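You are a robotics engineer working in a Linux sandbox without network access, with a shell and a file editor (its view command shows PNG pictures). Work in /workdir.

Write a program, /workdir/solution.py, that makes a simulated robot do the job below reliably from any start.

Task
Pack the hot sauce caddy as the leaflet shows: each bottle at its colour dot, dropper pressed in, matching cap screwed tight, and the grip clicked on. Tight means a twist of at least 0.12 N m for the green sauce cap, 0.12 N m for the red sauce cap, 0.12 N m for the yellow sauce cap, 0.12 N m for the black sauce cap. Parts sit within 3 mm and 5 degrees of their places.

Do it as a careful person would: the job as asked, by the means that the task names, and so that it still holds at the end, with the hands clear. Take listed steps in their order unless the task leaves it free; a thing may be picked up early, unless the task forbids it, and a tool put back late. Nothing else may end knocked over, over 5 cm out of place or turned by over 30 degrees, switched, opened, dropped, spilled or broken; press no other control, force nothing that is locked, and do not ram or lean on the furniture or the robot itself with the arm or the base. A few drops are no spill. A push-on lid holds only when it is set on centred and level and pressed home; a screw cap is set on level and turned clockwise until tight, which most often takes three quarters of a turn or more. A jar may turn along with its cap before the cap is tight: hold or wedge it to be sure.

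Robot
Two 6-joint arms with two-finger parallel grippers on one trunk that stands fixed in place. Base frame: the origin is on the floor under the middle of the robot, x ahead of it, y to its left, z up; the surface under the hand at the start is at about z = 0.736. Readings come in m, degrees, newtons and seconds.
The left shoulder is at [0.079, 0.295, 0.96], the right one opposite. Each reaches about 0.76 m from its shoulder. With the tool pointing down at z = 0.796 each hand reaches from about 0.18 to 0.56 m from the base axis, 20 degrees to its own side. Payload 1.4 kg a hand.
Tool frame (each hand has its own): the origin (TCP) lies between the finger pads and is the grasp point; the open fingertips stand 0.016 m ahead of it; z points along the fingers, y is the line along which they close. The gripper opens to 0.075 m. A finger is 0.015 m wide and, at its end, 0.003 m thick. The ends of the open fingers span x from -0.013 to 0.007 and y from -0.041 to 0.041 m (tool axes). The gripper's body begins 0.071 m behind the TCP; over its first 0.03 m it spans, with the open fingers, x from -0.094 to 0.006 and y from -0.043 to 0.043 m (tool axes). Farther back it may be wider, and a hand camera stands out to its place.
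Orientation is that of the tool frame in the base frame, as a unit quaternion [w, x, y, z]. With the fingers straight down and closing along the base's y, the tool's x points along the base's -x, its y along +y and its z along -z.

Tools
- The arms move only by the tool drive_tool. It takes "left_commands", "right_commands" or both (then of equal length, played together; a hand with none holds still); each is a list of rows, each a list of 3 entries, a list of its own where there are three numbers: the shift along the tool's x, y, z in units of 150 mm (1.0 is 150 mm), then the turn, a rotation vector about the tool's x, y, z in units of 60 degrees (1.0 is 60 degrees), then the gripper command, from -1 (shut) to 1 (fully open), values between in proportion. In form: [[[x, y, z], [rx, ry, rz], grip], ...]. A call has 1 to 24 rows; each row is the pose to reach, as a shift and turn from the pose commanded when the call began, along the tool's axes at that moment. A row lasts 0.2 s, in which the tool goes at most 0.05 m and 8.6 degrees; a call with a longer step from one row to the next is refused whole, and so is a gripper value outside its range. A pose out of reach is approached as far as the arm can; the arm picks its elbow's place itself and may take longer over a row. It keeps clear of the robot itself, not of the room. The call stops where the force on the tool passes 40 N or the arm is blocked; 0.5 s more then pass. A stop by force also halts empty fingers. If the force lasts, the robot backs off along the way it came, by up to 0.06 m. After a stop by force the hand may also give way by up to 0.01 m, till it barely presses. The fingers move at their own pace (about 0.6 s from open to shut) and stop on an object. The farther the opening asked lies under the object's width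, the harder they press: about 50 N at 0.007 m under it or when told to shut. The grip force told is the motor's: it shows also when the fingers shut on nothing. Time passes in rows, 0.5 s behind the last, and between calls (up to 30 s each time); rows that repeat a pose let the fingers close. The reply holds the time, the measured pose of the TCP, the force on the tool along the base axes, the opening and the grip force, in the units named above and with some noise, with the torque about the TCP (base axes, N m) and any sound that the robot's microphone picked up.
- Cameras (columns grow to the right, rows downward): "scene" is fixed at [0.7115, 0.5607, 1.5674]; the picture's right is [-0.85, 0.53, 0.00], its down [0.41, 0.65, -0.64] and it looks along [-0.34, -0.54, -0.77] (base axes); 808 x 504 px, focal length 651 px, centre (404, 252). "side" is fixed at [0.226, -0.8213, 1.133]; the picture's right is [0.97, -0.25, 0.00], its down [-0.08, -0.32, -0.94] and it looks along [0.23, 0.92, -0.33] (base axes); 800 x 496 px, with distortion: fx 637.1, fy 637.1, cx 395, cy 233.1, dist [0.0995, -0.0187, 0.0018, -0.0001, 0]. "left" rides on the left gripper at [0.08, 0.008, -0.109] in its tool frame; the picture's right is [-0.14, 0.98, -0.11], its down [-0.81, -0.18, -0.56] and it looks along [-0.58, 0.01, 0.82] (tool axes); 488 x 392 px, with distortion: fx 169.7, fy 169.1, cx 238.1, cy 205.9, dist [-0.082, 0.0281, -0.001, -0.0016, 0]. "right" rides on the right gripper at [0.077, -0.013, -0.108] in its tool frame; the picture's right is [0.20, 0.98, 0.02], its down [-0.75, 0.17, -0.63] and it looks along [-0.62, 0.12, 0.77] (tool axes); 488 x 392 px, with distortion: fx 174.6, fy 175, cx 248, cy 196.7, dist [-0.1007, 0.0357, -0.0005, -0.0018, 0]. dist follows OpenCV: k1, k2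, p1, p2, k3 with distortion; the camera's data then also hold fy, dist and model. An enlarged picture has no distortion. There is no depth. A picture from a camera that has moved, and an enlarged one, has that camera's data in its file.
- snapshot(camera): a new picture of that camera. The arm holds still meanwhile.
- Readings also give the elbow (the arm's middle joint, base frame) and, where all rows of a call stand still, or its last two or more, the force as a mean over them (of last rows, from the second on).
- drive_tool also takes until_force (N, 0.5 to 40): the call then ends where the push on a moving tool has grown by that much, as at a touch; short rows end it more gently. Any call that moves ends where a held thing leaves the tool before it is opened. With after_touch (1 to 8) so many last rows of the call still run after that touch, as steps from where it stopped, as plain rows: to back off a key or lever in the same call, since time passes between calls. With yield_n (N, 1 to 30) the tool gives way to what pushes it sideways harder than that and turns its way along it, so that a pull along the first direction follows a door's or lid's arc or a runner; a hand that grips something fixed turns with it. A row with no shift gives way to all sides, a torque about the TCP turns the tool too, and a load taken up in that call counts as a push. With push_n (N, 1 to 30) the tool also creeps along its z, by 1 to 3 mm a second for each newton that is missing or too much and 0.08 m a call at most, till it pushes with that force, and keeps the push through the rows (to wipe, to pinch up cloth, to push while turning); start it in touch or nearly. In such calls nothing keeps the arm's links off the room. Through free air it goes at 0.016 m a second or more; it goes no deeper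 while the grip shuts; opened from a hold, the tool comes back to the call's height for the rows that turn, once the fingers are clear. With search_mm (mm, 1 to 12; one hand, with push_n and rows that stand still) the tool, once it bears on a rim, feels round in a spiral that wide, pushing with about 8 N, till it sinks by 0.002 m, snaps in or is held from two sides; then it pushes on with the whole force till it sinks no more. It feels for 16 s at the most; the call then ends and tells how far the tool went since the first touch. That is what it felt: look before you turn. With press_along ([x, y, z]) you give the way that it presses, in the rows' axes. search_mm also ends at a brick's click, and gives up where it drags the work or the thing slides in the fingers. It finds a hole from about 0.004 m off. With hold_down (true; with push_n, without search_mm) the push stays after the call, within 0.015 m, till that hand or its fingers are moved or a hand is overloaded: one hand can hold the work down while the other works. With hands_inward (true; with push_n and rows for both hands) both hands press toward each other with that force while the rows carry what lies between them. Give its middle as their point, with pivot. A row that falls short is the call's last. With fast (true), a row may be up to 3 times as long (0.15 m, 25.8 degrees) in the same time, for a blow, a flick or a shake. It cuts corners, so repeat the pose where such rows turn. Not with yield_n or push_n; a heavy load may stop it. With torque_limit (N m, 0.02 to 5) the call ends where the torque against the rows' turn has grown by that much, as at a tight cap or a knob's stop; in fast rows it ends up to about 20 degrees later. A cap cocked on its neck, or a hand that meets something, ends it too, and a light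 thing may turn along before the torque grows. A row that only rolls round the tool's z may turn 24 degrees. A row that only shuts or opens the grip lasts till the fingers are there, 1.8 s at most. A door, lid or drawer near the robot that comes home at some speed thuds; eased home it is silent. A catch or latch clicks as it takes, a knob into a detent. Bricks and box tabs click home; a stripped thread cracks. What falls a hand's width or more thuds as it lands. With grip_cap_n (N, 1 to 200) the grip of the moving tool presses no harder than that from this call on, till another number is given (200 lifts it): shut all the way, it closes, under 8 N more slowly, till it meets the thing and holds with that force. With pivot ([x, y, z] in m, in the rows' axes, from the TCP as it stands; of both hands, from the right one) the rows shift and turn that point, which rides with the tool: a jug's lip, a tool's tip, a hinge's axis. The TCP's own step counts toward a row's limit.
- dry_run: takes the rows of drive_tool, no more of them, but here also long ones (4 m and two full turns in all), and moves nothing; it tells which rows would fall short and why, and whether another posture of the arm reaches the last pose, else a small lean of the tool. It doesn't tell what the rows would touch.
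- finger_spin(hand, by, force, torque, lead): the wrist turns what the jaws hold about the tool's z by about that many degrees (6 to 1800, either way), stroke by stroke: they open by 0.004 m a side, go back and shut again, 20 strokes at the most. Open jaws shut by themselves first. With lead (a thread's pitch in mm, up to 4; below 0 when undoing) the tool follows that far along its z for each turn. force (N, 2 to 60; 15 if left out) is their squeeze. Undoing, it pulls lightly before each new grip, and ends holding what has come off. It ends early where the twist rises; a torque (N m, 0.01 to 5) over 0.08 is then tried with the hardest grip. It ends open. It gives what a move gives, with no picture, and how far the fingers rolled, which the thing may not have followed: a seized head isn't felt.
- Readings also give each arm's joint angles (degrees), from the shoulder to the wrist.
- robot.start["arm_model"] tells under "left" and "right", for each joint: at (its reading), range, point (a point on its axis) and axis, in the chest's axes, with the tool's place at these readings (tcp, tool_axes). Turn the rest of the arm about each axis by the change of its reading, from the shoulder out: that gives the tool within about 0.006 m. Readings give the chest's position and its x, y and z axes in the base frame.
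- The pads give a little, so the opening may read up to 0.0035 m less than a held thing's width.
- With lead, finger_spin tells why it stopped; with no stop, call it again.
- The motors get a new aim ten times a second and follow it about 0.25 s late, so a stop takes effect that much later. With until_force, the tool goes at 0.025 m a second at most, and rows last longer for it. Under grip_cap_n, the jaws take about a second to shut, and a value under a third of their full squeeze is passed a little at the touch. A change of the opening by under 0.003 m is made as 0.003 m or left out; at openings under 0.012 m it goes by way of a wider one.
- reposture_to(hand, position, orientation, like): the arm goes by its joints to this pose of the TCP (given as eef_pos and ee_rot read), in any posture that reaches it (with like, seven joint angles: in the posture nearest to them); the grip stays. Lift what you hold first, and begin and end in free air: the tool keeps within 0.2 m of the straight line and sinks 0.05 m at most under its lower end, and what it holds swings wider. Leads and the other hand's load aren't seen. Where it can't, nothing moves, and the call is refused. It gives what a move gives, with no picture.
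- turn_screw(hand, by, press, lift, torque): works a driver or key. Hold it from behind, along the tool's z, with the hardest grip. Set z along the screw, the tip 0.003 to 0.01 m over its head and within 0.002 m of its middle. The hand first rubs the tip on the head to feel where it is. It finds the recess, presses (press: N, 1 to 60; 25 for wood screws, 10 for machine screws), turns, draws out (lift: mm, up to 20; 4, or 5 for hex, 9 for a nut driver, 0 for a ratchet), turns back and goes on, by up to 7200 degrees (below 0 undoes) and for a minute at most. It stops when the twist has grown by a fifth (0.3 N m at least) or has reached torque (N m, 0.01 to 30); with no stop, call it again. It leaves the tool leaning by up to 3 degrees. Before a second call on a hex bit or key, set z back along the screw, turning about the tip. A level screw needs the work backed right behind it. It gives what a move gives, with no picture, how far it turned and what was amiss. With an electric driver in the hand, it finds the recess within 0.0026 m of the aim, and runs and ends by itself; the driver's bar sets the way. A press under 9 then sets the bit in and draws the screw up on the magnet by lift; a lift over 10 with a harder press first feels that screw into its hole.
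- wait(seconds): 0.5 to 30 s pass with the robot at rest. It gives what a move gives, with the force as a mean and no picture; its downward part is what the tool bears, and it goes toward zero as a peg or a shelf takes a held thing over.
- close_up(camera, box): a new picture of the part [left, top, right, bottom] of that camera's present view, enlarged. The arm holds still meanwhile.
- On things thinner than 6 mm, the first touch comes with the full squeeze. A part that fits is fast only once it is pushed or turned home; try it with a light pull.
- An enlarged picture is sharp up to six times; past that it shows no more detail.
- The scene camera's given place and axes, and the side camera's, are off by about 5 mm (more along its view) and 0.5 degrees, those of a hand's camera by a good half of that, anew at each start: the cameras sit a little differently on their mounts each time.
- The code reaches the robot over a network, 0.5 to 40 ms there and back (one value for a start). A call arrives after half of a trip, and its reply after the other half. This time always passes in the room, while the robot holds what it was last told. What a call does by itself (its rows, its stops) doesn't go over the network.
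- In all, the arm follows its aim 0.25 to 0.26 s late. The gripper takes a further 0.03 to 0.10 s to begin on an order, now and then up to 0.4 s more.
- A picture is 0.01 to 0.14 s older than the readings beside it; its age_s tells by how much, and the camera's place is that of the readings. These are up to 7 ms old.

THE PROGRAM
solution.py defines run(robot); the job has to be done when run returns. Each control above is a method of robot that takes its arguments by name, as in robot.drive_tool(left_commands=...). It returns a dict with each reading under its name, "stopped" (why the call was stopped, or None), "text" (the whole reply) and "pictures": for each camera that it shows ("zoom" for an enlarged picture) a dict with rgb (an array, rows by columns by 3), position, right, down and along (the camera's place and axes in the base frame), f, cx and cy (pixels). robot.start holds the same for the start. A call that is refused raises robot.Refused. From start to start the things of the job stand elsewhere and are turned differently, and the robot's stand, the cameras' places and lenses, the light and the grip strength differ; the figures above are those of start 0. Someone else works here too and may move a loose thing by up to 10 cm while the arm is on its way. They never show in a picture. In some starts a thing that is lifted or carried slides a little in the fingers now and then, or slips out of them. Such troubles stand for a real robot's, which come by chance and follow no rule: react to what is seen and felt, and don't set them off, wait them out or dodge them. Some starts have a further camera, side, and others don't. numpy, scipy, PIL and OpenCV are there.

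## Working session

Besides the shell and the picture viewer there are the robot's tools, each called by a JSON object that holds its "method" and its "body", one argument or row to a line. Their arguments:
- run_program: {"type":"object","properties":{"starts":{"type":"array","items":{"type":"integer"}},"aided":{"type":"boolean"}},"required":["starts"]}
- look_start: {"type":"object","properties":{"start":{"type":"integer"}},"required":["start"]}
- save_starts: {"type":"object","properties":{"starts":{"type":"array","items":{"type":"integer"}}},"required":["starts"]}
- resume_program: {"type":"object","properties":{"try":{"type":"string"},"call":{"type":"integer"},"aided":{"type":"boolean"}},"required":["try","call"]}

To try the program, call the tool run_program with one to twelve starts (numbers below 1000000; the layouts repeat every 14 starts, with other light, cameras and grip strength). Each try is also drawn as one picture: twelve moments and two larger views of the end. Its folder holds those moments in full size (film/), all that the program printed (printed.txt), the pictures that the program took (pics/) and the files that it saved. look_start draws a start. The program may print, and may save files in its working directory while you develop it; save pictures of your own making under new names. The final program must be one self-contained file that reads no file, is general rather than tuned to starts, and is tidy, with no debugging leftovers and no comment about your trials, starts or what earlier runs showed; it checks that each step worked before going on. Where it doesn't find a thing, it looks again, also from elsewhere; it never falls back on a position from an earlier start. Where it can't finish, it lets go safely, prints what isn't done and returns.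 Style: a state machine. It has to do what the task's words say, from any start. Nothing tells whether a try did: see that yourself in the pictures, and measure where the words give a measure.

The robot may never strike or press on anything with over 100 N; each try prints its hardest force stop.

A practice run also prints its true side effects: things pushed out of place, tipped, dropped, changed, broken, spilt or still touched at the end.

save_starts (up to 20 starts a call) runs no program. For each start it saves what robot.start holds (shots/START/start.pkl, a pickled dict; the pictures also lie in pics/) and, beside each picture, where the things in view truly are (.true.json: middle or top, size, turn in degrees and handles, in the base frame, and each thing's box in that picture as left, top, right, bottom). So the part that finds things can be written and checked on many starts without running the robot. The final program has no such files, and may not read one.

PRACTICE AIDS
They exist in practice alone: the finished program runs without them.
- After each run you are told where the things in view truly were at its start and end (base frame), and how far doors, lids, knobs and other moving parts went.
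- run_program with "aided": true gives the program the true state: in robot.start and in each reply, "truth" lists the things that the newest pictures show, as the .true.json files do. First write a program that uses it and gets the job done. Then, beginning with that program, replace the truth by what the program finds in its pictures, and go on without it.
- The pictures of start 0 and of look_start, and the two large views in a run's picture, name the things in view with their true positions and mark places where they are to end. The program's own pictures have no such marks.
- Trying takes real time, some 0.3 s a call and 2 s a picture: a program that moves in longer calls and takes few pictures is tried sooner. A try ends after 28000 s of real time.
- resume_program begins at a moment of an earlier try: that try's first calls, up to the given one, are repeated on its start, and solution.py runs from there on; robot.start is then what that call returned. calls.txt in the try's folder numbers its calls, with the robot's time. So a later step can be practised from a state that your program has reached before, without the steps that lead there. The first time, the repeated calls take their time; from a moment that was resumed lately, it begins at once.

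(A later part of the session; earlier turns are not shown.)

```bash
cd /workdir && cat src/40_arm.py
```

```text
# ---------------------------------------------------------------- arms

WIDEST = 0.075


class Trouble(Exception):
    """A step went wrong and has to be taken up afresh."""


class Arm:
    """One arm: its kinematics, the errors of its readings, and how it is driven.

    The arm is also the frame of its tool. Its errors are six joint offsets, a shift, the sag of
    four joints under gravity, and six small joint errors that fade as the arm moves on.
    """

    LOW = np.array([-147, -87, 17, -87.6, 3, -117.5]) * DEG
    HIGH = np.array([172, 117, 174, 87.6, 177, 117.5]) * DEG
    SPARE = np.array([1, 2, 12, 1.2, 1.5, 1.5]) * DEG
    STIFFNESS = np.array([80, 80, 80, 11, 10, 10])
    FRICTION = np.array([0.37, 1.12, 0.84, 0.62, 0.5, 0.5]) * DEG
    BACKLASH = np.array([0.135, 0.04, 0.01, 0.03, 0.07, 0.05]) * DEG
    JITTER = np.array([0.05, 0.05, 0.05, 0.08, 0.1, 0.08]) * DEG
    SCATTER = np.array([0.11, 0.16, 0.22, 0.17, 0.11, 0.11]) * DEG
    HAND = np.array([0.044, 0, 0.1662])

    def __init__(self, station, side):
        self.station, self.side, self.estimator = station, side, station.estimator
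        self.sign = -1 if side == "left" else 1
        self.base = np.array([0.06, -0.3 * self.sign, 0.96])
        self.slots = self.estimator.add(self, 19)
        self.errors = np.r_[np.zeros(9), np.array([1, 0.5, 3.3, 10]) * DEG, np.zeros(6)]
        self.estimator.reset(self.slots, np.r_[np.array([0.5, 0.6, 0.5, 2.8, 1.8, 1.8]) * DEG, [5 * MM] * 3,
                                               np.array([0.6, 1, 2.5, 15]) * DEG, self.JITTER])
        home = self.joints_for(pose(DOWN, (0.33, -0.18 * self.sign, 0.9)))
        self.slide = -self.jacobian(home)[:3] @ self.bending(home) * (np.arange(19) < 13)
        self.slide[:, 6:9] = np.eye(3)

        start = station.robot.start
        mount = inv(self.pose_in(start)) @ camera_pose(start["pictures"][side])
        self.mount = Frame(self.estimator, self, mount, spread(3.2, 4.5, 0.3, 0.3))
        self.fingers = [Body(finger_shape(u), self) for u in (-1, 1)]
        self.palm, self.stalk, self.wrist = (Body(s, self) for s in (palm_shape(), camera_shape(mount), wrist_shape()))
        fine, coarse = (self.fingers[1].shape.cloud(spacing * MM) for spacing in (5, 13))
        self.finger_points = np.vstack([fine[fine[:, 2] > -0.02], coarse[coarse[:, 2] <= -0.02]])
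        self.palm_points = np.vstack([body.shape.cloud(18 * MM) for body in (self.palm, self.stalk)])
        self.wrist_points = self.wrist.shape.cloud(24 * MM)

        self.held, self.width, self.opening, self.lost_aim = None, 0.0, WIDEST, True
        self.push, self.sense, self.extra = np.zeros(6), np.zeros(6), np.zeros((2, 6))
        self.aim = self.q = self.joints_for(self.pose_in(start))
        self.read(start)

    # kinematics as the motors read them

    def forward(self, q):
        R = rot(2, self.sign * q[..., 0])
        p = self.base + R @ [0.02, 0, 0]
        for joint, link in ((1, [0, 0, 0.264]), (2, [-0.06, 0, 0.245]), (3, [0, 0, 0.074])):
            R = R @ rot(1, q[..., joint])
            p = p + R @ link
        R = R @ rot(0, self.sign * (q[..., 4] - np.pi / 2)) @ rot(2, self.sign * q[..., 5])
        return pose(R, p + R @ self.HAND)

    def joints_for(self, T):
        wrist = T[..., :3, 3] - T[..., :3, :3] @ self.HAND - self.base
        turn = heading(wrist)
        M = rot(2, -turn) @ T[..., :3, :3]
        pitch = np.arctan2(M[..., 0, 2], M[..., 2, 2]) % (2 * np.pi)
        out, up = norm(wrist[..., :2]) - 0.02 - 0.074 * np.sin(pitch), wrist[..., 2] - 0.074 * np.cos(pitch)
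        upper, fore = 0.264, np.hypot(0.06, 0.245)
        bend = np.arccos(np.clip((out ** 2 + up ** 2 - upper ** 2 - fore ** 2) / (2 * upper * fore), -1, 1))
        shoulder = np.arctan2(out, up) - np.arctan2(fore * np.sin(bend), upper + fore * np.cos(bend))
        elbow = bend + np.arctan2(0.06, 0.245)
        yaw, roll = -np.arcsin(np.clip(M[..., 1, 2], -1, 1)), np.arctan2(M[..., 1, 0], M[..., 1, 1])
        return np.stack([self.sign * turn, shoulder, elbow, pitch - shoulder - elbow,
                         self.sign * yaw + np.pi / 2, self.sign * roll], -1)

    def spine(self, q):
        """Points along the arm, from the shoulder to the fingers."""
        upper = rot(2, self.sign * q[..., 0]) @ rot(1, q[..., 1]) @ [0, 0, 0.27]
        hand = np.moveaxis(apply(self.forward(q), [-self.HAND * [1, 1, 1.5], -0.3 * self.HAND]), -2, 0)
        joints = [self.base + 0 * upper, self.base + upper, *hand]
        return np.concatenate([np.linspace(a, b, 5, axis=-2)[..., 1:, :] for a, b in zip(joints, joints[1:])], -2)

    def jacobian(self, q):
        T, moved = self.forward(q), self.forward(q + 1e-6 * np.eye(6))
        return np.hstack([moved[:, :3, 3] - T[:3, 3], to_rotvec(moved[:, :3, :3] @ T[:3, :3].T)]).T / 1e-6

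    def levers(self, q, middle=(-0.04, 0, -0.14)):
        """The lever about each joint of the hand's weight, or of another that rides on the tool."""
        heights = self.forward(q[..., None, :] + 1e-6 * np.eye(7, 6))[..., 2, :] @ [*middle, 1]
        return (heights[..., 6:] - heights[..., :6]) / 1e-6

    def elbow(self, q):
        """The elbow's angle as it is read or as the tool's true place asks for, whichever is straighter."""
        return np.minimum(q[..., 2], self.joints_for(shifted(self.forward(q), self.slide @ self.errors))[..., 2])

    def slack(self, q):
        """How far the joints are from their nearest limit."""
        room = np.minimum(q - self.LOW, self.HIGH - q)
        room[..., 2] = np.minimum(room[..., 2], self.elbow(q) - self.LOW[2])
        return (room - self.SPARE).min(-1)

    @staticmethod
    def sweep(a, b):
        """About how far the hand's farthest point travels between two sets of joints."""
        step = b - a
        return np.hypot(norm(step * [0.45, 0.3, 0.25, 0.05, 0.2, 0.12]), 0.2 * step[..., 1:4].sum(-1))

    # the true pose

    def bending(self, q):
        return np.hstack([np.eye(6), np.zeros((6, 3)), np.diag(self.levers(q))[:, 1:5], np.eye(6)])

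    def world(self):
        errors = self.errors + self.estimator.x[self.slots]
        if not np.array_equal(errors, self._errors):
            T = self.forward(self.q + self.bent @ errors - self.BACKLASH * self.sense)
            self._errors, self._world = errors, shifted(T, self.slide @ errors)
        return self._world

    def twist(self):
        M = np.zeros((6, len(self.estimator.x)))
        M[:, self.slots] = self._twist
        return M

    def absorb(self):
        self.errors = self.errors + self.estimator.x[self.slots]

    def offsets(self, q):
        """True joint angles less their readings."""
        return self.errors[:6] + self.errors[13:] + self.levers(q) * np.pad(self.errors[9:13], 1)

    def rough_solve(self, T):
        """The joint readings that put the tool truly at each pose, but for the backlash."""
        q = self.joints_for(shifted(T, -self.slide @ self.errors))
        return q - self.offsets(q)

    def solve(self, T):
        q = self.rough_solve(T)
        step = q + self.BACKLASH * self.sense - self.q
        return q + self.BACKLASH * np.where(np.abs(step) > 0.02 * DEG, np.sign(step), self.sense)

    def predict(self, q):
        """About where the tool truly is at joint readings."""
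        return shifted(self.forward(q + self.offsets(q)), self.slide @ self.errors)

    def hides(self, points, eye, grow):
        """Whether the upper arm or the forearm lies between each point and the eye."""
        links = self._links - eye
        along = unit(points - eye) @ links.T
        aside = np.sum(links ** 2, 1) - along ** 2
        return ((aside < (0.042 + grow) ** 2) & (along > 0) & (along < norm(points - eye)[:, None])).any(1)

    def exerting(self, q, force, at):
        """The lead of the joints' aim that exerts a force at a point."""
        return self.jacobian(q).T @ np.r_[force, np.cross(at - self.predict(q)[:3, 3], force)] / self.STIFFNESS

    def unrolled(self, q):
        """The wrist's frame in the tool's axes."""
        return pose(rot(2, -self.sign * q[..., 5]), -self.HAND * [1, 0, 0])

    def hand_at(self, q, opening):
        """The bodies of the hand as they would stand at joint readings."""
        table = self.station.table
        tool = inv(table.world()) @ self.predict(q)
        offsets = [pose(p=(0, -opening / 2, 0)), pose(p=(0, opening / 2, 0)), np.eye(4), np.eye(4), self.unrolled(q)]
        return [Body(body.shape, table, tool @ offset)
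                for body, offset in zip([*self.fingers, self.palm, self.stalk, self.wrist], offsets)]

    def hand_cloud(self, q, opening):
        """Points on the hand at joint readings."""
        finger, tool = self.finger_points + [0, opening / 2, 0], self.predict(q)
        return np.concatenate([apply(tool, np.vstack([finger, finger * [1, -1, 1], self.palm_points])),
                               apply(tool @ self.unrolled(q), self.wrist_points)], -2)

    def cloud(self, q):
        """Points on the hand as it is now, and on what it holds, at joint readings."""
        if not self.held:
            return self.hand_cloud(q, max(self.opening, self.gap))
        load = apply(self.predict(q) @ inv(self.world()) @ self.held.sized, self.held.kind.cloud)
        return np.concatenate([self.hand_cloud(q, self.gap), load], -2)

    # readings and commands

    def pose_in(self, reply):
        R = Rotation.from_quat(np.roll(reply[self.side + "_ee_rot"], -1)).as_matrix()
        return pose(R, reply[self.side + "_eef_pos"])

    def read(self, reply):
        q, T = np.delete(reply[self.side + "_joint angles"], 2) * DEG, self.pose_in(reply)
        F = shifted(self.forward(q), reply["chest position"] - self.base * UP)
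        weights = np.repeat([1 / 1.4e-4, 1 / 0.002], 3)
        J = self.jacobian(q)
        miss = np.r_[T[:3, 3] - F[:3, 3], to_rotvec(T[:3, :3] @ F[:3, :3].T)]
        q += np.linalg.solve(J.T * weights ** 2 @ J + np.eye(6) / (0.1 * DEG) ** 2, J.T @ (weights ** 2 * miss))
        keep = np.exp(-np.abs(q - self.q).sum() / (60 * DEG))
        self.errors[13:] *= keep
        self.estimator.fade(slice(self.slots.start + 13, self.slots.stop), keep, self.JITTER)
        self.sense = np.clip(self.sense + (q - self.q) / self.BACKLASH, -1, 1)
        self.q, self.bent, self._errors, self._links = q, self.bending(q), None, self.spine(q)[:8]
        J[:3] += cross_matrix(T[:3, 3]) @ J[3:]
        self._twist = J @ self.bent + np.pad(self.slide, ((0, 3), (0, 0)))
        self.gap = reply[self.side + "_finger_gap"]
        if reply.get("stopped") or f"{self.side} hand out of reach" in reply.get("text", ""):
            self.aim, self.lost_aim = q, True
        self.torque = np.array(reply[self.side + "_ft_torque"])
        self.force = np.array(reply.get(self.side + "_mean force") or reply[self.side + "_force"])
        self.wrist.offset = self.unrolled(q)
        for u, finger in zip((-1, 1), self.fingers):
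            finger.offset = pose(p=(0, u * (self.gap + MM) / 2, 0))

    def send(self, aims, **options):
        """Plays rows of joint aims."""
        aims = np.clip(aims, self.LOW, self.HIGH)
        grip = float(np.clip(2 * self.opening / WIDEST - 1, -1, 1))
        rows = []
        for a, b in zip([self.aim, *aims], aims):
            step = inv(self.forward(a)) @ self.forward(b)
            count = int(max(norm(step[:3, 3]) / 0.045, norm(to_rotvec(step[:3, :3])) / (7.7 * DEG))) + 1
            rows += list(np.linspace(a, b, count + 1)[1:])
        for first in range(0, len(rows), 24):
            chunk = np.array(rows[first:first + 24])
            commands = [[(T[:3, 3] / 0.15).tolist(), (to_rotvec(T[:3, :3]) / (60 * DEG)).tolist(), grip]
                        for T in inv(self.forward(self.aim)) @ self.forward(chunk)]
            reply = self.station.call("drive_tool", **{self.side + "_commands": commands}, **options)
            if reply["stopped"] or "out of reach" in reply["text"]:
                raise Trouble(f"the {self.side} arm was stopped: {reply['stopped'] or 'out of reach'}")
            self.aim = chunk[-1]

    def regain_aim(self):
        """After a stop the commanded pose is only roughly known; an absolute move makes it exact again."""
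        aim = np.clip(self.q, self.LOW + DEG, self.HIGH - DEG)
        T = self.forward(aim)
        with contextlib.suppress(self.station.robot.Refused):
            self.station.call("reposture_to", hand=self.side, position=T[:3, 3].tolist(),
                              orientation=np.roll(Rotation.from_matrix(T[:3, :3]).as_quat(), 1).tolist(),
                              like=np.insert(aim / DEG, 2, 0).tolist())
            self.aim, self.lost_aim = aim, False
        debug("regain", self.side, "REFUSED" * self.lost_aim, (self.q - aim) / DEG)  # DEV

    def lead(self, q, sense):
        """How far the aim has to lie ahead of joints that slide in the given sense, or stand."""
        width = self.FRICTION.copy()
        width[1] *= np.clip(self.levers(q)[1] / 0.35, 0.5, 1.6)
        lead = sense * width + (self.extra[0] * (1 - sense) + self.extra[1] * (1 + sense)) / 2
        if self.held:
            middle = apply(self.held.frame.T, [self.held.shape.centre * self.held.scale])[0]
            lead -= self.held.kind.weight * self.held.scale ** 3 * self.levers(q, middle) / self.STIFFNESS
        return lead

    def follow(self, path, push=np.zeros(6), shy=0.0, rest=2, free=False):
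        """Takes the joints along a path, leading each by its friction; push is a further lead that presses.

        After a move through free air, the leads are corrected by where the joints have stopped.
        """
        aims, start, anchor, sense = [], self.q, self.q, np.zeros(6)
        for q, ahead in zip(path, [*path[1:], path[-1]]):
            moving = np.abs(ahead - anchor) > 0.02 * DEG
            sense, anchor = np.where(moving, np.sign(ahead - anchor), sense), np.where(moving, ahead, anchor)
            aims.append(q + self.lead(q, sense) - shy * sense * self.SCATTER)
        pushes = np.linspace(self.push, push, len(aims) + 1)[1:] if np.ndim(push) == 1 else np.array(push)
        self.push = pushes[-1]
        self.send([*(aims + pushes), *[aims[-1] + self.push] * rest])
        debug_move(self, start, path, sense, shy, free)  # DEV
        if free:
            miss = np.clip(self.aim - self.q - self.lead(self.q, sense), -3 * self.SCATTER, 3 * self.SCATTER)
            stuck = np.abs(self.q - start) < 0.03 * DEG
            miss[stuck] = (sense * np.maximum(sense * miss, 1.2 * self.SCATTER))[stuck]
            self.extra = np.clip(self.extra + 0.4 * miss * [sense < 0, sense > 0], -0.9 * DEG, 0.9 * DEG)

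    def settle(self, T, tolerance, points=0.02 * circle(4), lenient=UP * 0.5, tries=12):
        """Moves as few joints as will do until points that ride on the tool are where pose T puts them.

        The longer the vector lenient, the less a miss along it counts. Gives the miss that is left.
        """
        weights = np.eye(3) - np.outer(lenient, lenient)
        for attempt in range(tries + 1):
            here = apply(self.world(), points)
            miss = (apply(T, points) - here) @ weights
            worst = norm(miss).max()
            trail = [*trail, worst / MM] if attempt else [worst / MM]  # DEV
            if worst < tolerance or attempt == tries:
                debug("  settle", np.array(trail)) if attempt else 0  # DEV
                return worst
            if attempt == 4 and worst > 2 * MM:
                self.regain_aim()
            if worst > 3 * MM:
                self.follow(np.linspace(self.q, self.solve(T), 4)[1:], rest=1, free=True)
                continue
            J = self.jacobian(self.q).T[:, None]
            A = ((J[..., :3] + np.cross(J[..., 3:], here - self.world()[:3, 3])) @ weights).reshape(6, -1).T
            options = [(np.inf, (0,) * 6)]
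            for used in list(itertools.product((0, 1), repeat=6))[1:]:
                B = A * used
                step = np.linalg.solve(B.T @ B + 0.03 ** 2 * np.eye(6), B.T @ miss.ravel())
                if self.slack(self.q + step) > min(self.slack(self.q), -0.3 * DEG) - 1e-6:
                    left = np.sum((B @ step - miss.ravel()) ** 2) + 0.1 * np.sum((B * self.SCATTER) ** 2)
                    options.append((left, tuple(step)))
            step = np.array(min(options)[1])
            step += self.BACKLASH * (np.sign(step) - self.sense) * (step != 0)
            self.follow([self.q + step], shy=0.4, rest=1, free=True)
```

```bash
cd /workdir && cat src/30_kit.py src/50_station.py
```

```text
# ---------------------------------------------------------------- the kit (mm at its nominal size)

COLOURS = ("green", "red", "yellow", "black")
CELLS = ((-1, -1), (1, -1), (-1, 1), (1, 1))
FLOOR, RIM, DOT_X, DOT_Y = 7.0, 54.6, 30.5, 27.5
MOUTH, SCREWED_DOWN, HEAD_TOP, BOARD_TOP = 138.0, 124.0, 176.0, 10.0
DOTS = np.vstack([6 * circle(6) + (DOT_X, DOT_Y, FLOOR + 0.3), 4 * circle(3) @ rot(0, np.pi / 2) + (34, 60.3, 35)]) * MM


def mirrored(half):
    return half + [(-x, z) for x, z in half[::-1]]


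def caddy_shape():
    x, y, inner_x, inner_y, groove, half_slot = 66, 60, 58.1, 52.1, 3.9, 3.4
    shape = Shape(5).plate(mirrored([(x, 0), (x, RIM)]), 2 * y).solid(corners((-x, x), (-y, y), (0, FLOOR)))
    for u in (-1, 1):
        shape.solid(corners((u * x, u * (inner_x + groove)), (-y, y), (0, RIM)))
        shape.solid(corners((-x, x), (u * y, u * (inner_y + groove)), (0, RIM)))
    wall = [(inner_x + groove, 0), (inner_x + groove, half_slot), (inner_x, half_slot), (inner_x, inner_y),
            (half_slot, inner_y), (half_slot, inner_y + groove), (0, inner_y + groove)]
    for cell in CELLS:
        m = np.array([*cell, 1])
        shape.solid(m * corners((inner_x, x), (half_slot, y), (0, RIM)))
        shape.solid(m * corners((half_slot, x), (inner_y, y), (0, RIM)))
        for z in (FLOOR, RIM):
            shape.line(*[m * (*p, z) for p in wall])
        for p in wall[2:5]:
            shape.line(m * (*p, FLOOR), m * (*p, RIM))
        shape.ring(11.9, m * (DOT_X, DOT_Y, FLOOR + 0.1))
        shape.ring(8.8, m * (34, y + 0.1, 35), rot(0, np.pi / 2))
    return shape


def low_divider_shape():
    faces = (-2.95, 2.95)
    shape = Shape(3).plate(mirrored([(55.3, 0), (55.3, 45.6), (3.7, 45.6), (3.7, 22)]), 5.9)
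    for u in (-1, 1):
        shape.solid(corners((u * 55.3, u * 3.7), faces, (0, 45.6)))
    return shape.solid(corners((-55.3, 55.3), faces, (0, 22)))


def tall_divider_shape():
    faces = (-2.95, 2.95)
    outline = [(3.6, 23.8), (3.6, 0), (61.3, 0), (61.3, 49.7), (24.8, 150), (24.8, HEAD_TOP)]
    shape = Shape(4).plate(mirrored(outline), 5.9)
    for u in (-1, 1):
        shape.solid(corners((u * 61.3, u * 3.6), faces, (0, 49.7)))
    shape.solid([(x, y, z) for x, z in mirrored([(61.3, 23.8)] + outline[3:5]) for y in faces])
    return shape.solid(corners((-24.8, 24.8), faces, (49.7, HEAD_TOP)))


def grip_shape():
    return Shape(3).block(83.6, 21.6, 23.4)


def bottle_shape():
    shape = Shape(3).lathe([(20.9, 0), (21.4, 5), (21.6, 18)]).lathe([(22.2, 18), (22.2, 58)])
    shape.lathe([(21.7, 58), (21.7, 73), (19.8, 84), (12.6, 104)]).lathe([(12.6, 104), (10.6, 114.3)])
    shape.lathe([(10.5, 118), (10.5, MOUTH)], outlined=False)
    return shape.rings((21.1, 0.9), (22.2, 18), (22.2, 24.3), (22.2, 51.7), (22.2, 58), (10.6, 114.3))


def cap_shape():
    profile = [(13.9, 0), (13.9, 27.8), (12.15, 29.9)]
    return Shape(1.5).lathe(profile).rings(*profile)


def dropper_shape():
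    shape = Shape(1.2).lathe([(5.4, 0), (6.9, 2.5), (6.9, 5.8)]).lathe([(10.2, 5.8), (10.2, 8.8)])
    shape.lathe([(6.4, 8.8), (6.4, 16), (4.9, 17.5)])
    return shape.rings((10.2, 5.8), (10.2, 8.8), (6.4, 16), (1.4, 17.5))


def board_shape():
    return Shape(8).block(268, 218, BOARD_TOP)


def parts_board_shape():
    shape = Shape(6).block(268, 208, BOARD_TOP)
    for x in (24, 40, 92, 108):
        shape.block(7.6, 86, 15.5, (x, BOARD_TOP))
    for y in (-75, -25, 25, 75):
        for radius in (7.2, 11):
            shape.ring(radius, (-101, y, BOARD_TOP + 8))
        shape.solid(np.vstack([10.8 * circle(12) + (-101, y, BOARD_TOP + z) for z in (0, 8)]))
    return shape


def leaflet_shape():
    sheet = [(0, -208, 0), (0, 208, 0), (152, 208, 264), (152, -208, 264)]
    return Shape(12, scaled=False).line(*sheet, sheet[0]).solid(np.vstack([sheet, np.add(sheet, (8, 0, 0))]))


# ---------------------------------------------------------------- the robot (mm; the hand in the tool's axes)

def trunk_shape():
    return Shape(50, scaled=False).solid(corners((-100, 168), (-470, 470), (700, 878)))


def finger_shape(u):
    """One finger, from its inner face outward."""
    m = np.array([1, u, 1])
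    tip, middle = corners((7, -6), (0, 3), (16,)), corners((7.5, -33), (0, 7), (-12,))
    root = corners((9, -62), (0, 20), (-40,))
    shape = Shape(2, scaled=False).solid(m * np.vstack([tip, middle])).solid(m * np.vstack([middle, root]))
    return shape.solid(m * corners((9, -93), (0, 26), (-39, -68)))


def fingers_outline(gap):
    """The edges of the fingers that their own camera sees against the room."""
    shape = Shape(2, scaled=False).solid(corners((8, -94), (-45, 45), (-62, -90)))
    for edge in ([(7.1, 2, 11.2), (7.6, 6.35, -14.9), (9.5, 18.9, -47.7)],
                 [(4, 0.2, 15.6), (-6.05, -0.2, 14.15), (-29.1, 0.4, -12.3)]):
        for u in (-1, 1):
            shape.line(*[(x, u * (y + gap / 2), z) for x, y, z in edge])
    return shape


def palm_shape():
    shape = Shape(3, scaled=False).solid(corners((7, -94), (-44, 44), (-64, -89)))
    shape.solid(np.vstack([30 * circle(12) + (-44, 0, z) for z in (-85, -215)]))
    return shape.solid(corners((-65, -90), (-16, 16), (-85, -116)))


def wrist_shape():
    """The motors behind the hand, which don't roll with it; about the axis of the roll."""
    shape = Shape(3, scaled=False).solid(corners((-32, 32), (-34, 34), (-205, -275)))
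    return shape.solid(np.vstack([33 * circle(12)[:, ::-1] + (x, 0, z) for x in (-25, -88) for z in (-177, -187)]))


def camera_shape(mount):
    """The hand camera on its stalk."""
    box = corners((-13, 13), (-13, 13), (-4, -28)) @ mount[:3, :3].T + mount[:3, 3] / MM
    section = corners((0,), (-8, 8), (-8, 8))
    stalk = np.vstack([section + box.mean(0), section + (-40, 0, box.mean(0)[2])])
    return Shape(3, scaled=False).solid(box).solid(stalk)


# ---------------------------------------------------------------- how each kind of part rests and is held

DOWN = np.diag([-1.0, 1.0, -1.0])
PAD = np.array([0.5, 0, 10]) * MM
FINGERTIP = np.array([(7.1, 0, 11.2), (4, 0, 15.6), (0, 0, 16), (-6, 0, 14.2)])
SLANTS = np.array([-30, -20, -10, 0, 10, 20, 30, 38, 45, 52]) * DEG


class Grasp:
    """The fingertips' place on a part (mm), the tool's slant about the closing axis, and the width held."""

    def __init__(self, point, slant, width, turn=0.0, cost=0.0):
        self.point, self.slant, self.width = np.array(point) * MM, slant, width * MM
        self.R, self.cost = rot(2, turn) @ DOWN @ rot(1, -slant), cost

    def tool(self, scale):
        return pose(self.R, self.point * scale - self.R @ PAD)


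def from_above(x, y, lowest, width, turn=0.0, cost=0.0, slants=SLANTS):
    """Grasps whose fingertips reach down to a given height on the part."""
    return [Grasp((x, y, lowest + ((FINGERTIP - PAD / MM) @ [np.sin(s), 0, np.cos(s)]).max()), s, width, turn,
                  cost + 1.2 * (s - 0.15) ** 2) for s in slants]


def from_aside(z, width, depth, turn=0.0, cost=2.0):
    """Grasps across a part's axis, for one that doesn't stand upright."""
    return [Grasp(rot(2, turn) @ [depth * np.sin(s), 0, z], s, width, turn, cost)
            for s in np.arange(-180, 180, 10) * DEG]


def lying(tilt, axis=1):
    return rot(axis, tilt * DEG)


class Kind:
    """A shape with its symmetric turns about z, and the ways it can be held and can rest.

    It is searched for in steps of its grain; its core is some points inside it that show its tint.
    """

    def __init__(self, name, shape, turns, grain, tint, core, weight=0.0, grasps=(), rests=()):
        self.name, self.shape, self.weight, self.grasps = name, shape, weight, grasps
        self.grain, self.tint, self.core = grain * MM, tint, corners(*core) * MM
        self.round, self.turns = turns > 2, pose(rot(2, np.arange(turns) * 2 * np.pi / turns))
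        self.cloud, self.height = shape.cloud(max(12 * MM, shape.radius / 9)), shape.vertices[:, 2].max()
        self.rests, self.small, self.rise = [np.eye(3), *rests], shape.radius < 0.03, 0.015 if self.round else 0.024

    def resting(self, R, scale, middle):
        """The pose, turned by R, that has a middle point over the origin and the lowest point level with it."""
        p = -R @ middle
        p[2] = -(self.shape.vertices @ R[2]).min()
        return pose(R, p * scale)


CADDY = Kind("caddy", caddy_shape(), 2, 8, "dark wood", ((-45, 0, 45), (-40, 0, 40), (25,)), 2.6,
             [g for x in (-40, -20, 20, 40) for g in from_above(x, 56, 24, 7.9, 0, abs(x) / 100)
              + from_above(x, -56, 24, 7.9, 0, abs(x) / 100)
              + from_above(62, x * 0.85, 24, 7.9, np.pi / 2, abs(x) / 100)
              + from_above(-62, x * 0.85, 24, 7.9, np.pi / 2, abs(x) / 100)])
LOW_DIVIDER = Kind("low divider", low_divider_shape(), 2, 4.5, "pale wood", ((-40, -20, 20, 40), (0,), (33,)), 0.2,
                   [g for x, z in ((17, 23), (32, 25), (47, 28)) for u in (-1, 1)
                    for g in from_above(u * x, 0, z, 5.9, 0, (x - 17) / 60, np.r_[-38 * DEG, SLANTS, 58 * DEG])],
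                   [lying(90, 0)])
TALL_DIVIDER = Kind("tall divider", tall_divider_shape(), 2, 5.5, "pale wood", ((-15, 15), (0,), (60, 150)), 0.7,
                    from_above(0, 0, 140, 5.9) + from_above(0, 0, 152, 49.6, np.pi / 2, 0.6)
                    + from_aside(163, 49.6, -4, np.pi / 2), [lying(90, 0)])
GRIP = Kind("grip", grip_shape(), 2, 5, "dark wood", ((-33, -11, 11, 33), (-5, 5), (14,)), 0.3,
            from_above(0, 0, 5, 21.6) + from_aside(12, 21.6, 0), [lying(90, 0)])
BOTTLE = Kind("bottle", bottle_shape(), 24, 5.5, None, ((-7, 7), (-7, 7), (78, 98)), 2.2,
              from_above(0, 0, 118, 22.4, slants=np.r_[SLANTS, 60 * DEG, 68 * DEG]) + from_aside(66, 42.7, 6),
              [lying(91)])
SHOULDER_GRASPS = [Grasp((-2, 0, 109), -s * DEG, 28.5) for s in (84, 80, 75, 68, 60, 52)]
CAPPED_GRASPS = from_above(0, 0, SCREWED_DOWN + 12, 27.8)
CAP_GRASPS = from_above(0, 0, 15, 27.8, slants=np.array([0, 7, 14, 21, 28, 36, 44]) * DEG)
CAP = Kind("cap", cap_shape(), 24, 3.5, None, ((-7, 7), (-7, 7), (8, 23)), 0.05,
           from_above(0, 0, 12, 27.8) + from_aside(17, 27.8, 1), [lying(90), lying(180)])
DROPPER = Kind("dropper", dropper_shape(), 24, 2.5, "white", ((-4, 4), (-4, 4), (8, 14)), 0.02,
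               from_above(0, 0, 10.2, 12.8) + from_aside(7.3, 20.4, -1), [lying(50), lying(122), lying(180)])
BOARD = Kind("board", board_shape(), 2, 10, "pale wood", ((-110, 0, 110), (-85, 85), (9,)))
PARTS_BOARD = Kind("parts board", parts_board_shape(), 1, 10, "pale wood", ((-120, 0, 120), (-90, 90), (9,)))
LEAFLET = Kind("leaflet", leaflet_shape(), 1, 16, "white", ((0,), (-200, -100, 0, 100, 200), (0,)))
LEAFLET.core = np.vstack([LEAFLET.core + share * np.array([0.152, 0, 0.264]) for share in (0.05, 0.35, 0.85)])
GROUNDED = (CADDY, BOARD, PARTS_BOARD, LEAFLET)


# The height (mm) and turn (degrees) of a seat on its base, how deep the part enters it (mm), how closely it
# is lined up for that (mm), how hard the fingers that hold it may press (N), and whether it clicks home.
Fitting = namedtuple("Fitting", "height turn depth play force clicks")
FITTINGS = {LOW_DIVIDER: Fitting(FLOOR, 90, RIM - FLOOR, 0.45, 8, False),
            TALL_DIVIDER: Fitting(FLOOR, 0, RIM - FLOOR, 0.45, 8, False),
            BOTTLE: Fitting(FLOOR, 0, RIM - FLOOR, 0.8, 0, False),
            DROPPER: Fitting(MOUTH - 5.8, 0, 5.8, 0.5, 18, True),
            CAP: Fitting(130, 0, 11, 0.5, 4, False),
            GRIP: Fitting(HEAD_TOP - 11.5, 0, 11.5, 0.4, 33, True)}


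class Part(Body):
    """A thing on the table, in a hand or fitted to its base."""

    def __init__(self, kind, frame, colour=None, base=None):
        super().__init__(kind.shape, frame)
        self.kind, self.colour, self.base, self.misses = kind, colour, base, 0
        self.place = np.array([0, 0, self.fitting.height if self.fitting else 0.0])
        self.found = self.entered = self.fitted = self.clicked = self.tight = False

    def __str__(self):
        return f"{self.colour} {self.kind.name}" if self.colour else self.kind.name

    @property
    def fitting(self):
        return FITTINGS.get(self.kind)

    @property
    def known(self):
        return self.found and (not self.entered or self.base.known)

    @property
    def done(self):
        return self.tight if self.kind is CAP else self.fitted and self.base is not None

    def rides_on(self, parts):
        """Whether the part is one of some parts, or sits on one of them."""
        return self in parts or (self.entered and self.base.rides_on(parts))

    @property
    def seat(self):
        """The pose that the part is to have on its base."""
        return self.base.pose @ pose(rot(2, self.fitting.turn * DEG), self.place * MM * self.scale)

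    @property
    def releases(self):
        """The heights over its seat at which the part may be let go; the low divider slides home by itself."""
        return np.array([0, 0.012, 0.022] if self.kind is LOW_DIVIDER and not self.entered else [0]) * self.scale

    @property
    def depth(self):
        return self.fitting.depth * MM * self.scale

    @property
    def play(self):
        """How far the part may shift unseen where it rests."""
        if not self.entered:
            return spread(1.5, 0.05, 0.03, 1) if self.kind in GROUNDED else spread(2, 0.3, 0.2, 2)
        return {BOTTLE: spread(1.5, 0.1, 0.1, 0), TALL_DIVIDER: spread(0.3, 0.1, 0.6, 0.2)}.get(
            self.kind, spread(0.1, 0.1, 0.1, 0.1))

    def spot(self):
        """The place under the part's middle on which it rests."""
        points = apply(self.sized, self.kind.cloud)
        return np.r_[points[:, :2].mean(0), points[:, 2].min()]

    def misfit(self):
        """How far the part is from its seat: sideways, upward and in tilt."""
        T = inv(self.seat) @ self.pose
        return SimpleNamespace(aside=norm(T[:2, 3]), above=T[2, 3], tilt=tilt_of(T))

    def in_seat(self):
        """Whether the part has at least begun to enter its seat."""
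        misfit = self.misfit()
        return misfit.aside < 8 * MM and -0.012 < misfit.above < self.depth and misfit.tilt < 12 * DEG


# ---------------------------------------------------------------- the robot and what it knows of the table

GOOD_FIT = 0.64


class Station:
    """The arms, the cameras and the estimate of where everything is."""

    def __init__(self, robot):
        self.robot, self.estimator = robot, Estimator()
        self.arms = [Arm(self, side) for side in ("left", "right")]
        self.cameras = {arm.side: Camera(robot, arm.side, arm.mount) for arm in self.arms}
        for name, picture in robot.start["pictures"].items():
            if name not in self.cameras:
                frame = Frame(self.estimator, None, camera_pose(picture), spread(7, 7, 0.5, 0.5))
                self.cameras[name] = Camera(robot, name, frame)
        self.table = Frame(self.estimator, None, pose(p=(0, 0, 0.738)), spread(0, 9, 0, 0))
        self.trunk = Body(trunk_shape(), Frame(self.estimator))
        self.parts, self.sounds, self.spots, self.mishaps = [], [], [], []
        self.caddy = self.add(CADDY)
        self.bottles = [self.add(BOTTLE, colour, self.caddy) for colour in COLOURS]
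        self.tall, self.low = self.add(TALL_DIVIDER, base=self.caddy), self.add(LOW_DIVIDER, base=self.caddy)
        self.grip = self.add(GRIP, base=self.tall)
        self.caps = [self.add(CAP, bottle.colour, bottle) for bottle in self.bottles]
        self.boards, self.leaflet = [self.add(PARTS_BOARD), self.add(BOARD)], self.add(LEAFLET)
        self.droppers = [self.add(DROPPER, base=bottle) for bottle in self.bottles]

    def add(self, kind, colour=None, base=None):
        self.parts.append(Part(kind, Frame(self.estimator, self.table), colour, base))
        return self.parts[-1]

    @property
    def scale(self):
        return self.estimator.scale

    @property
    def level(self):
        return self.table.world()[2, 3]

    def call(self, control, **arguments):
        reply = getattr(self.robot, control)(**arguments)
        for arm in self.arms:
            arm.read(reply)
        self.sounds += [str(reply["heard"])] if reply.get("heard") else []
        return reply

    def partner(self, arm):
        return self.arms[arm is self.arms[0]]

    def fixed_cameras(self):
        return [camera for camera in self.cameras.values() if not camera.frame.parent]

    def workspace(self, step):
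        """A grid on the part of the table that the hands can reach."""
        return corners(np.arange(0.23, 0.75 + step / 2, step), np.arange(-0.58, 0.65 + step / 2, step), (self.level,))

    def known(self):
        return [part for part in self.parts if part.known]

    def blockers(self):
        return self.known() + [body for arm in self.arms for body in (*arm.fingers, arm.palm, arm.wrist, arm)]

    def attach(self, part, parent, sigma, T=None):
        """From now on the part moves with a parent frame."""
        part.frame.place(parent, inv(parent.world()) @ (part.pose if T is None else T), sigma)

    def fit(self, body, views, coarse, blockers):
        """Pulls the estimate being tried to the edges in the views; gives their traces."""
        stages = [(2 * coarse + 3, (1.5 * coarse + 1, coarse + 0.5))] if coarse else []
        for reach, widths in stages + [(4, (1.8, 1.3, 1.3))]:
            traces = [t for t in (Trace(view, body, blockers) for view in views) if len(t.ids) >= 16]
            for trace in traces:
                trace.search(reach)
            for width in widths if traces else ():
                self.estimator.solve(*map(sum, zip(*(trace.equations(width) for trace in traces))))
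        return traces

    def match(self, body, view, blockers):
        """The merit of the best fit of a body in one view, and the state that it leads to."""
        estimator, best = self.estimator, (0, None)
        trace = Trace(view, body, blockers)
        for guess, coarse in [(estimator.kept, 1)] + trace.guesses() if len(trace.ids) >= 16 else ():
            estimator.x = guess
            for fitted in self.fit(body, [view], coarse, blockers):
                merit = fitted.merit - 0.003 * estimator.surprise
                if merit > best[0]:
                    best = merit, estimator.outcome()
        estimator.x = estimator.kept
        return best

    def consensus(self, body, views, blockers):
        """The worth of a body's best fit to several views together, the views that agree, and the estimate."""
        traces = [t for t in (Trace(view, body, blockers) for view in views) if len(t.ids) >= 24 and t.share > 0.22]
        views = [t.view for t in sorted(traces, key=lambda t: -t.share)]
        estimator, start, best = self.estimator, self.estimator.state(), (0, [], None)
        for lead in range(len(views)):
            merits, agreeing = [], []
            for view in views[lead:] + views[:lead]:
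                merit, state = self.match(body, view, blockers)
                merits.append(merit)
                if merit >= GOOD_FIT:
                    estimator.restore(state)
                    agreeing.append(view)
                elif not agreeing:
                    break
            worth = np.maximum(np.subtract(merits, 0.5), 0).sum()
            if agreeing and worth > best[0]:
                best = worth, agreeing, estimator.x
            estimator.restore(start)
            if min(merits) > GOOD_FIT + 0.1:
                break
        return best

    def locate(self, body, views, least=1, others=(), blockers=None, standard=0.0):
        """Fits a body to the views that bear it out, if there are enough, and tells how many do.

        Unless it fits very well, other poses are tried for it too, and taken if they fit clearly better.
        """
        blockers, estimator, frame = self.blockers() if blockers is None else blockers, self.estimator, body.frame
        worth, agreeing, x = self.consensus(body, views, blockers)
        if len(others) and (len(agreeing) < 2 or worth < 0.39 * len(agreeing)):
            kept, worth = frame.T, 1.12 * worth
            for T in others:
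                frame.T = inv(frame.parent.world()) @ T
                rival = self.consensus(body, views, blockers)
                if rival[0] > worth:
                    debug("  rival %.2f > %.2f" % (rival[0], worth))  # DEV
                    kept, (worth, agreeing, x) = frame.T, rival
            frame.T = kept
        first = [t for t in (Trace(view, body, blockers) for view in views) if len(t.ids) >= 24 and t.share > 0.22]  # DEV
        traces = []
        if len(agreeing) >= least:
            estimator.x = x
            traces = self.fit(body, agreeing, 0, blockers)
            traces = traces if sum(trace.merit - standard for trace in traces) > 0 else []
        debug_fit(self, body, first, traces)  # DEV
        estimator.restore(estimator.outcome() if traces else estimator.state())
        estimator.commit()
        return len(traces)

    def hidden(self, points, eye, body=None, grow=0.0):
        """Whether something that is known, other than a body, lies between each point and the eye."""
        return np.any([other.hides(points, eye, grow) for other in self.blockers() if other is not body], 0)

    def colours(self, points, views, body=None):
        """The colours that the views show at the points."""
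        found = [np.zeros((0, 3))]
        for view in views:
            pixels = view.project(points)[0]
            x, y = pixels[view.inside(pixels) & ~self.hidden(points, view.eye, body)].round().astype(int).T
            found.append(view.rgb[y, x])
        return np.vstack(found)

    def doubt(self, body, camera):
        """The standard deviation of a body's place as a camera would see it."""
        M = body.frame.twist() - camera.frame.twist()
        M = M[:3] - cross_matrix(body.centre) @ M[3:]
        M = cross_matrix(unit(body.centre - camera.frame.world()[:3, 3])) @ M
        return np.sqrt(np.linalg.eigvalsh(M @ self.estimator.P @ M.T)[-1])

    def photograph(self, body, taken, cameras=None):
        """Close views of a body from every camera that can see it; views already taken are used again."""
        outline = apply(body.sized, body.shape.vertices)
        points = apply(body.sized, body.kind.cloud[::len(body.kind.cloud) // 40 + 1])
        views = []
        for camera in cameras or self.cameras.values():
            eye, pad = camera.frame.world()[:3, 3], 3 * self.doubt(body, camera) + 6 * MM
            box = camera.box_around(outline, pad)
            if box is None or self.hidden(points, eye, body).mean() > 0.85:
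                continue
            wanted = camera.f * camera.size[0] / (box[2] - box[0])
            fitting = [view for view in taken if view.frame is camera.frame and view.f > 0.7 * wanted
                       and view.inside(view.project(outline)[0], pad * view.f / norm(body.centre - eye)).all()]
            views.append(fitting[0] if fitting else camera.shoot(box))
        taken += views
        return views

    def look(self, *parts):
        """Locates parts near where they are thought to be; tells for each how many cameras saw it."""
        taken = []
        return [self.locate(part, self.photograph(part, taken), others=self.slips(part),
                            standard=0.78 * (part.kind.small and part.frame.parent is self.table)) for part in parts]

    def slips(self, part):
        """The poses to which a part may have slid if it is held."""
        if part.frame.parent not in self.arms:
            return []
        pinch = part.frame.parent.world() @ pose(p=PAD)
        turns = np.array([-22, -13, -6, 6, 13, 22] if not part.kind.small else [-14, 14]) * DEG
        return [*(pinch @ pose(rot(1, turns)) @ inv(pinch) @ part.pose), shifted(part.pose, -7 * MM * UP)]

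    def calibrate_mount(self, arm):
        """Finds where a hand's camera truly sits from how it sees the fingers."""
        camera = self.cameras[arm.side]
        outline = Body(fingers_outline(arm.gap / MM), arm)
        view = camera.shoot(camera.box_around(apply(outline.pose, outline.shape.points), 0.012))
        return self.locate(outline, [view], blockers=())
```

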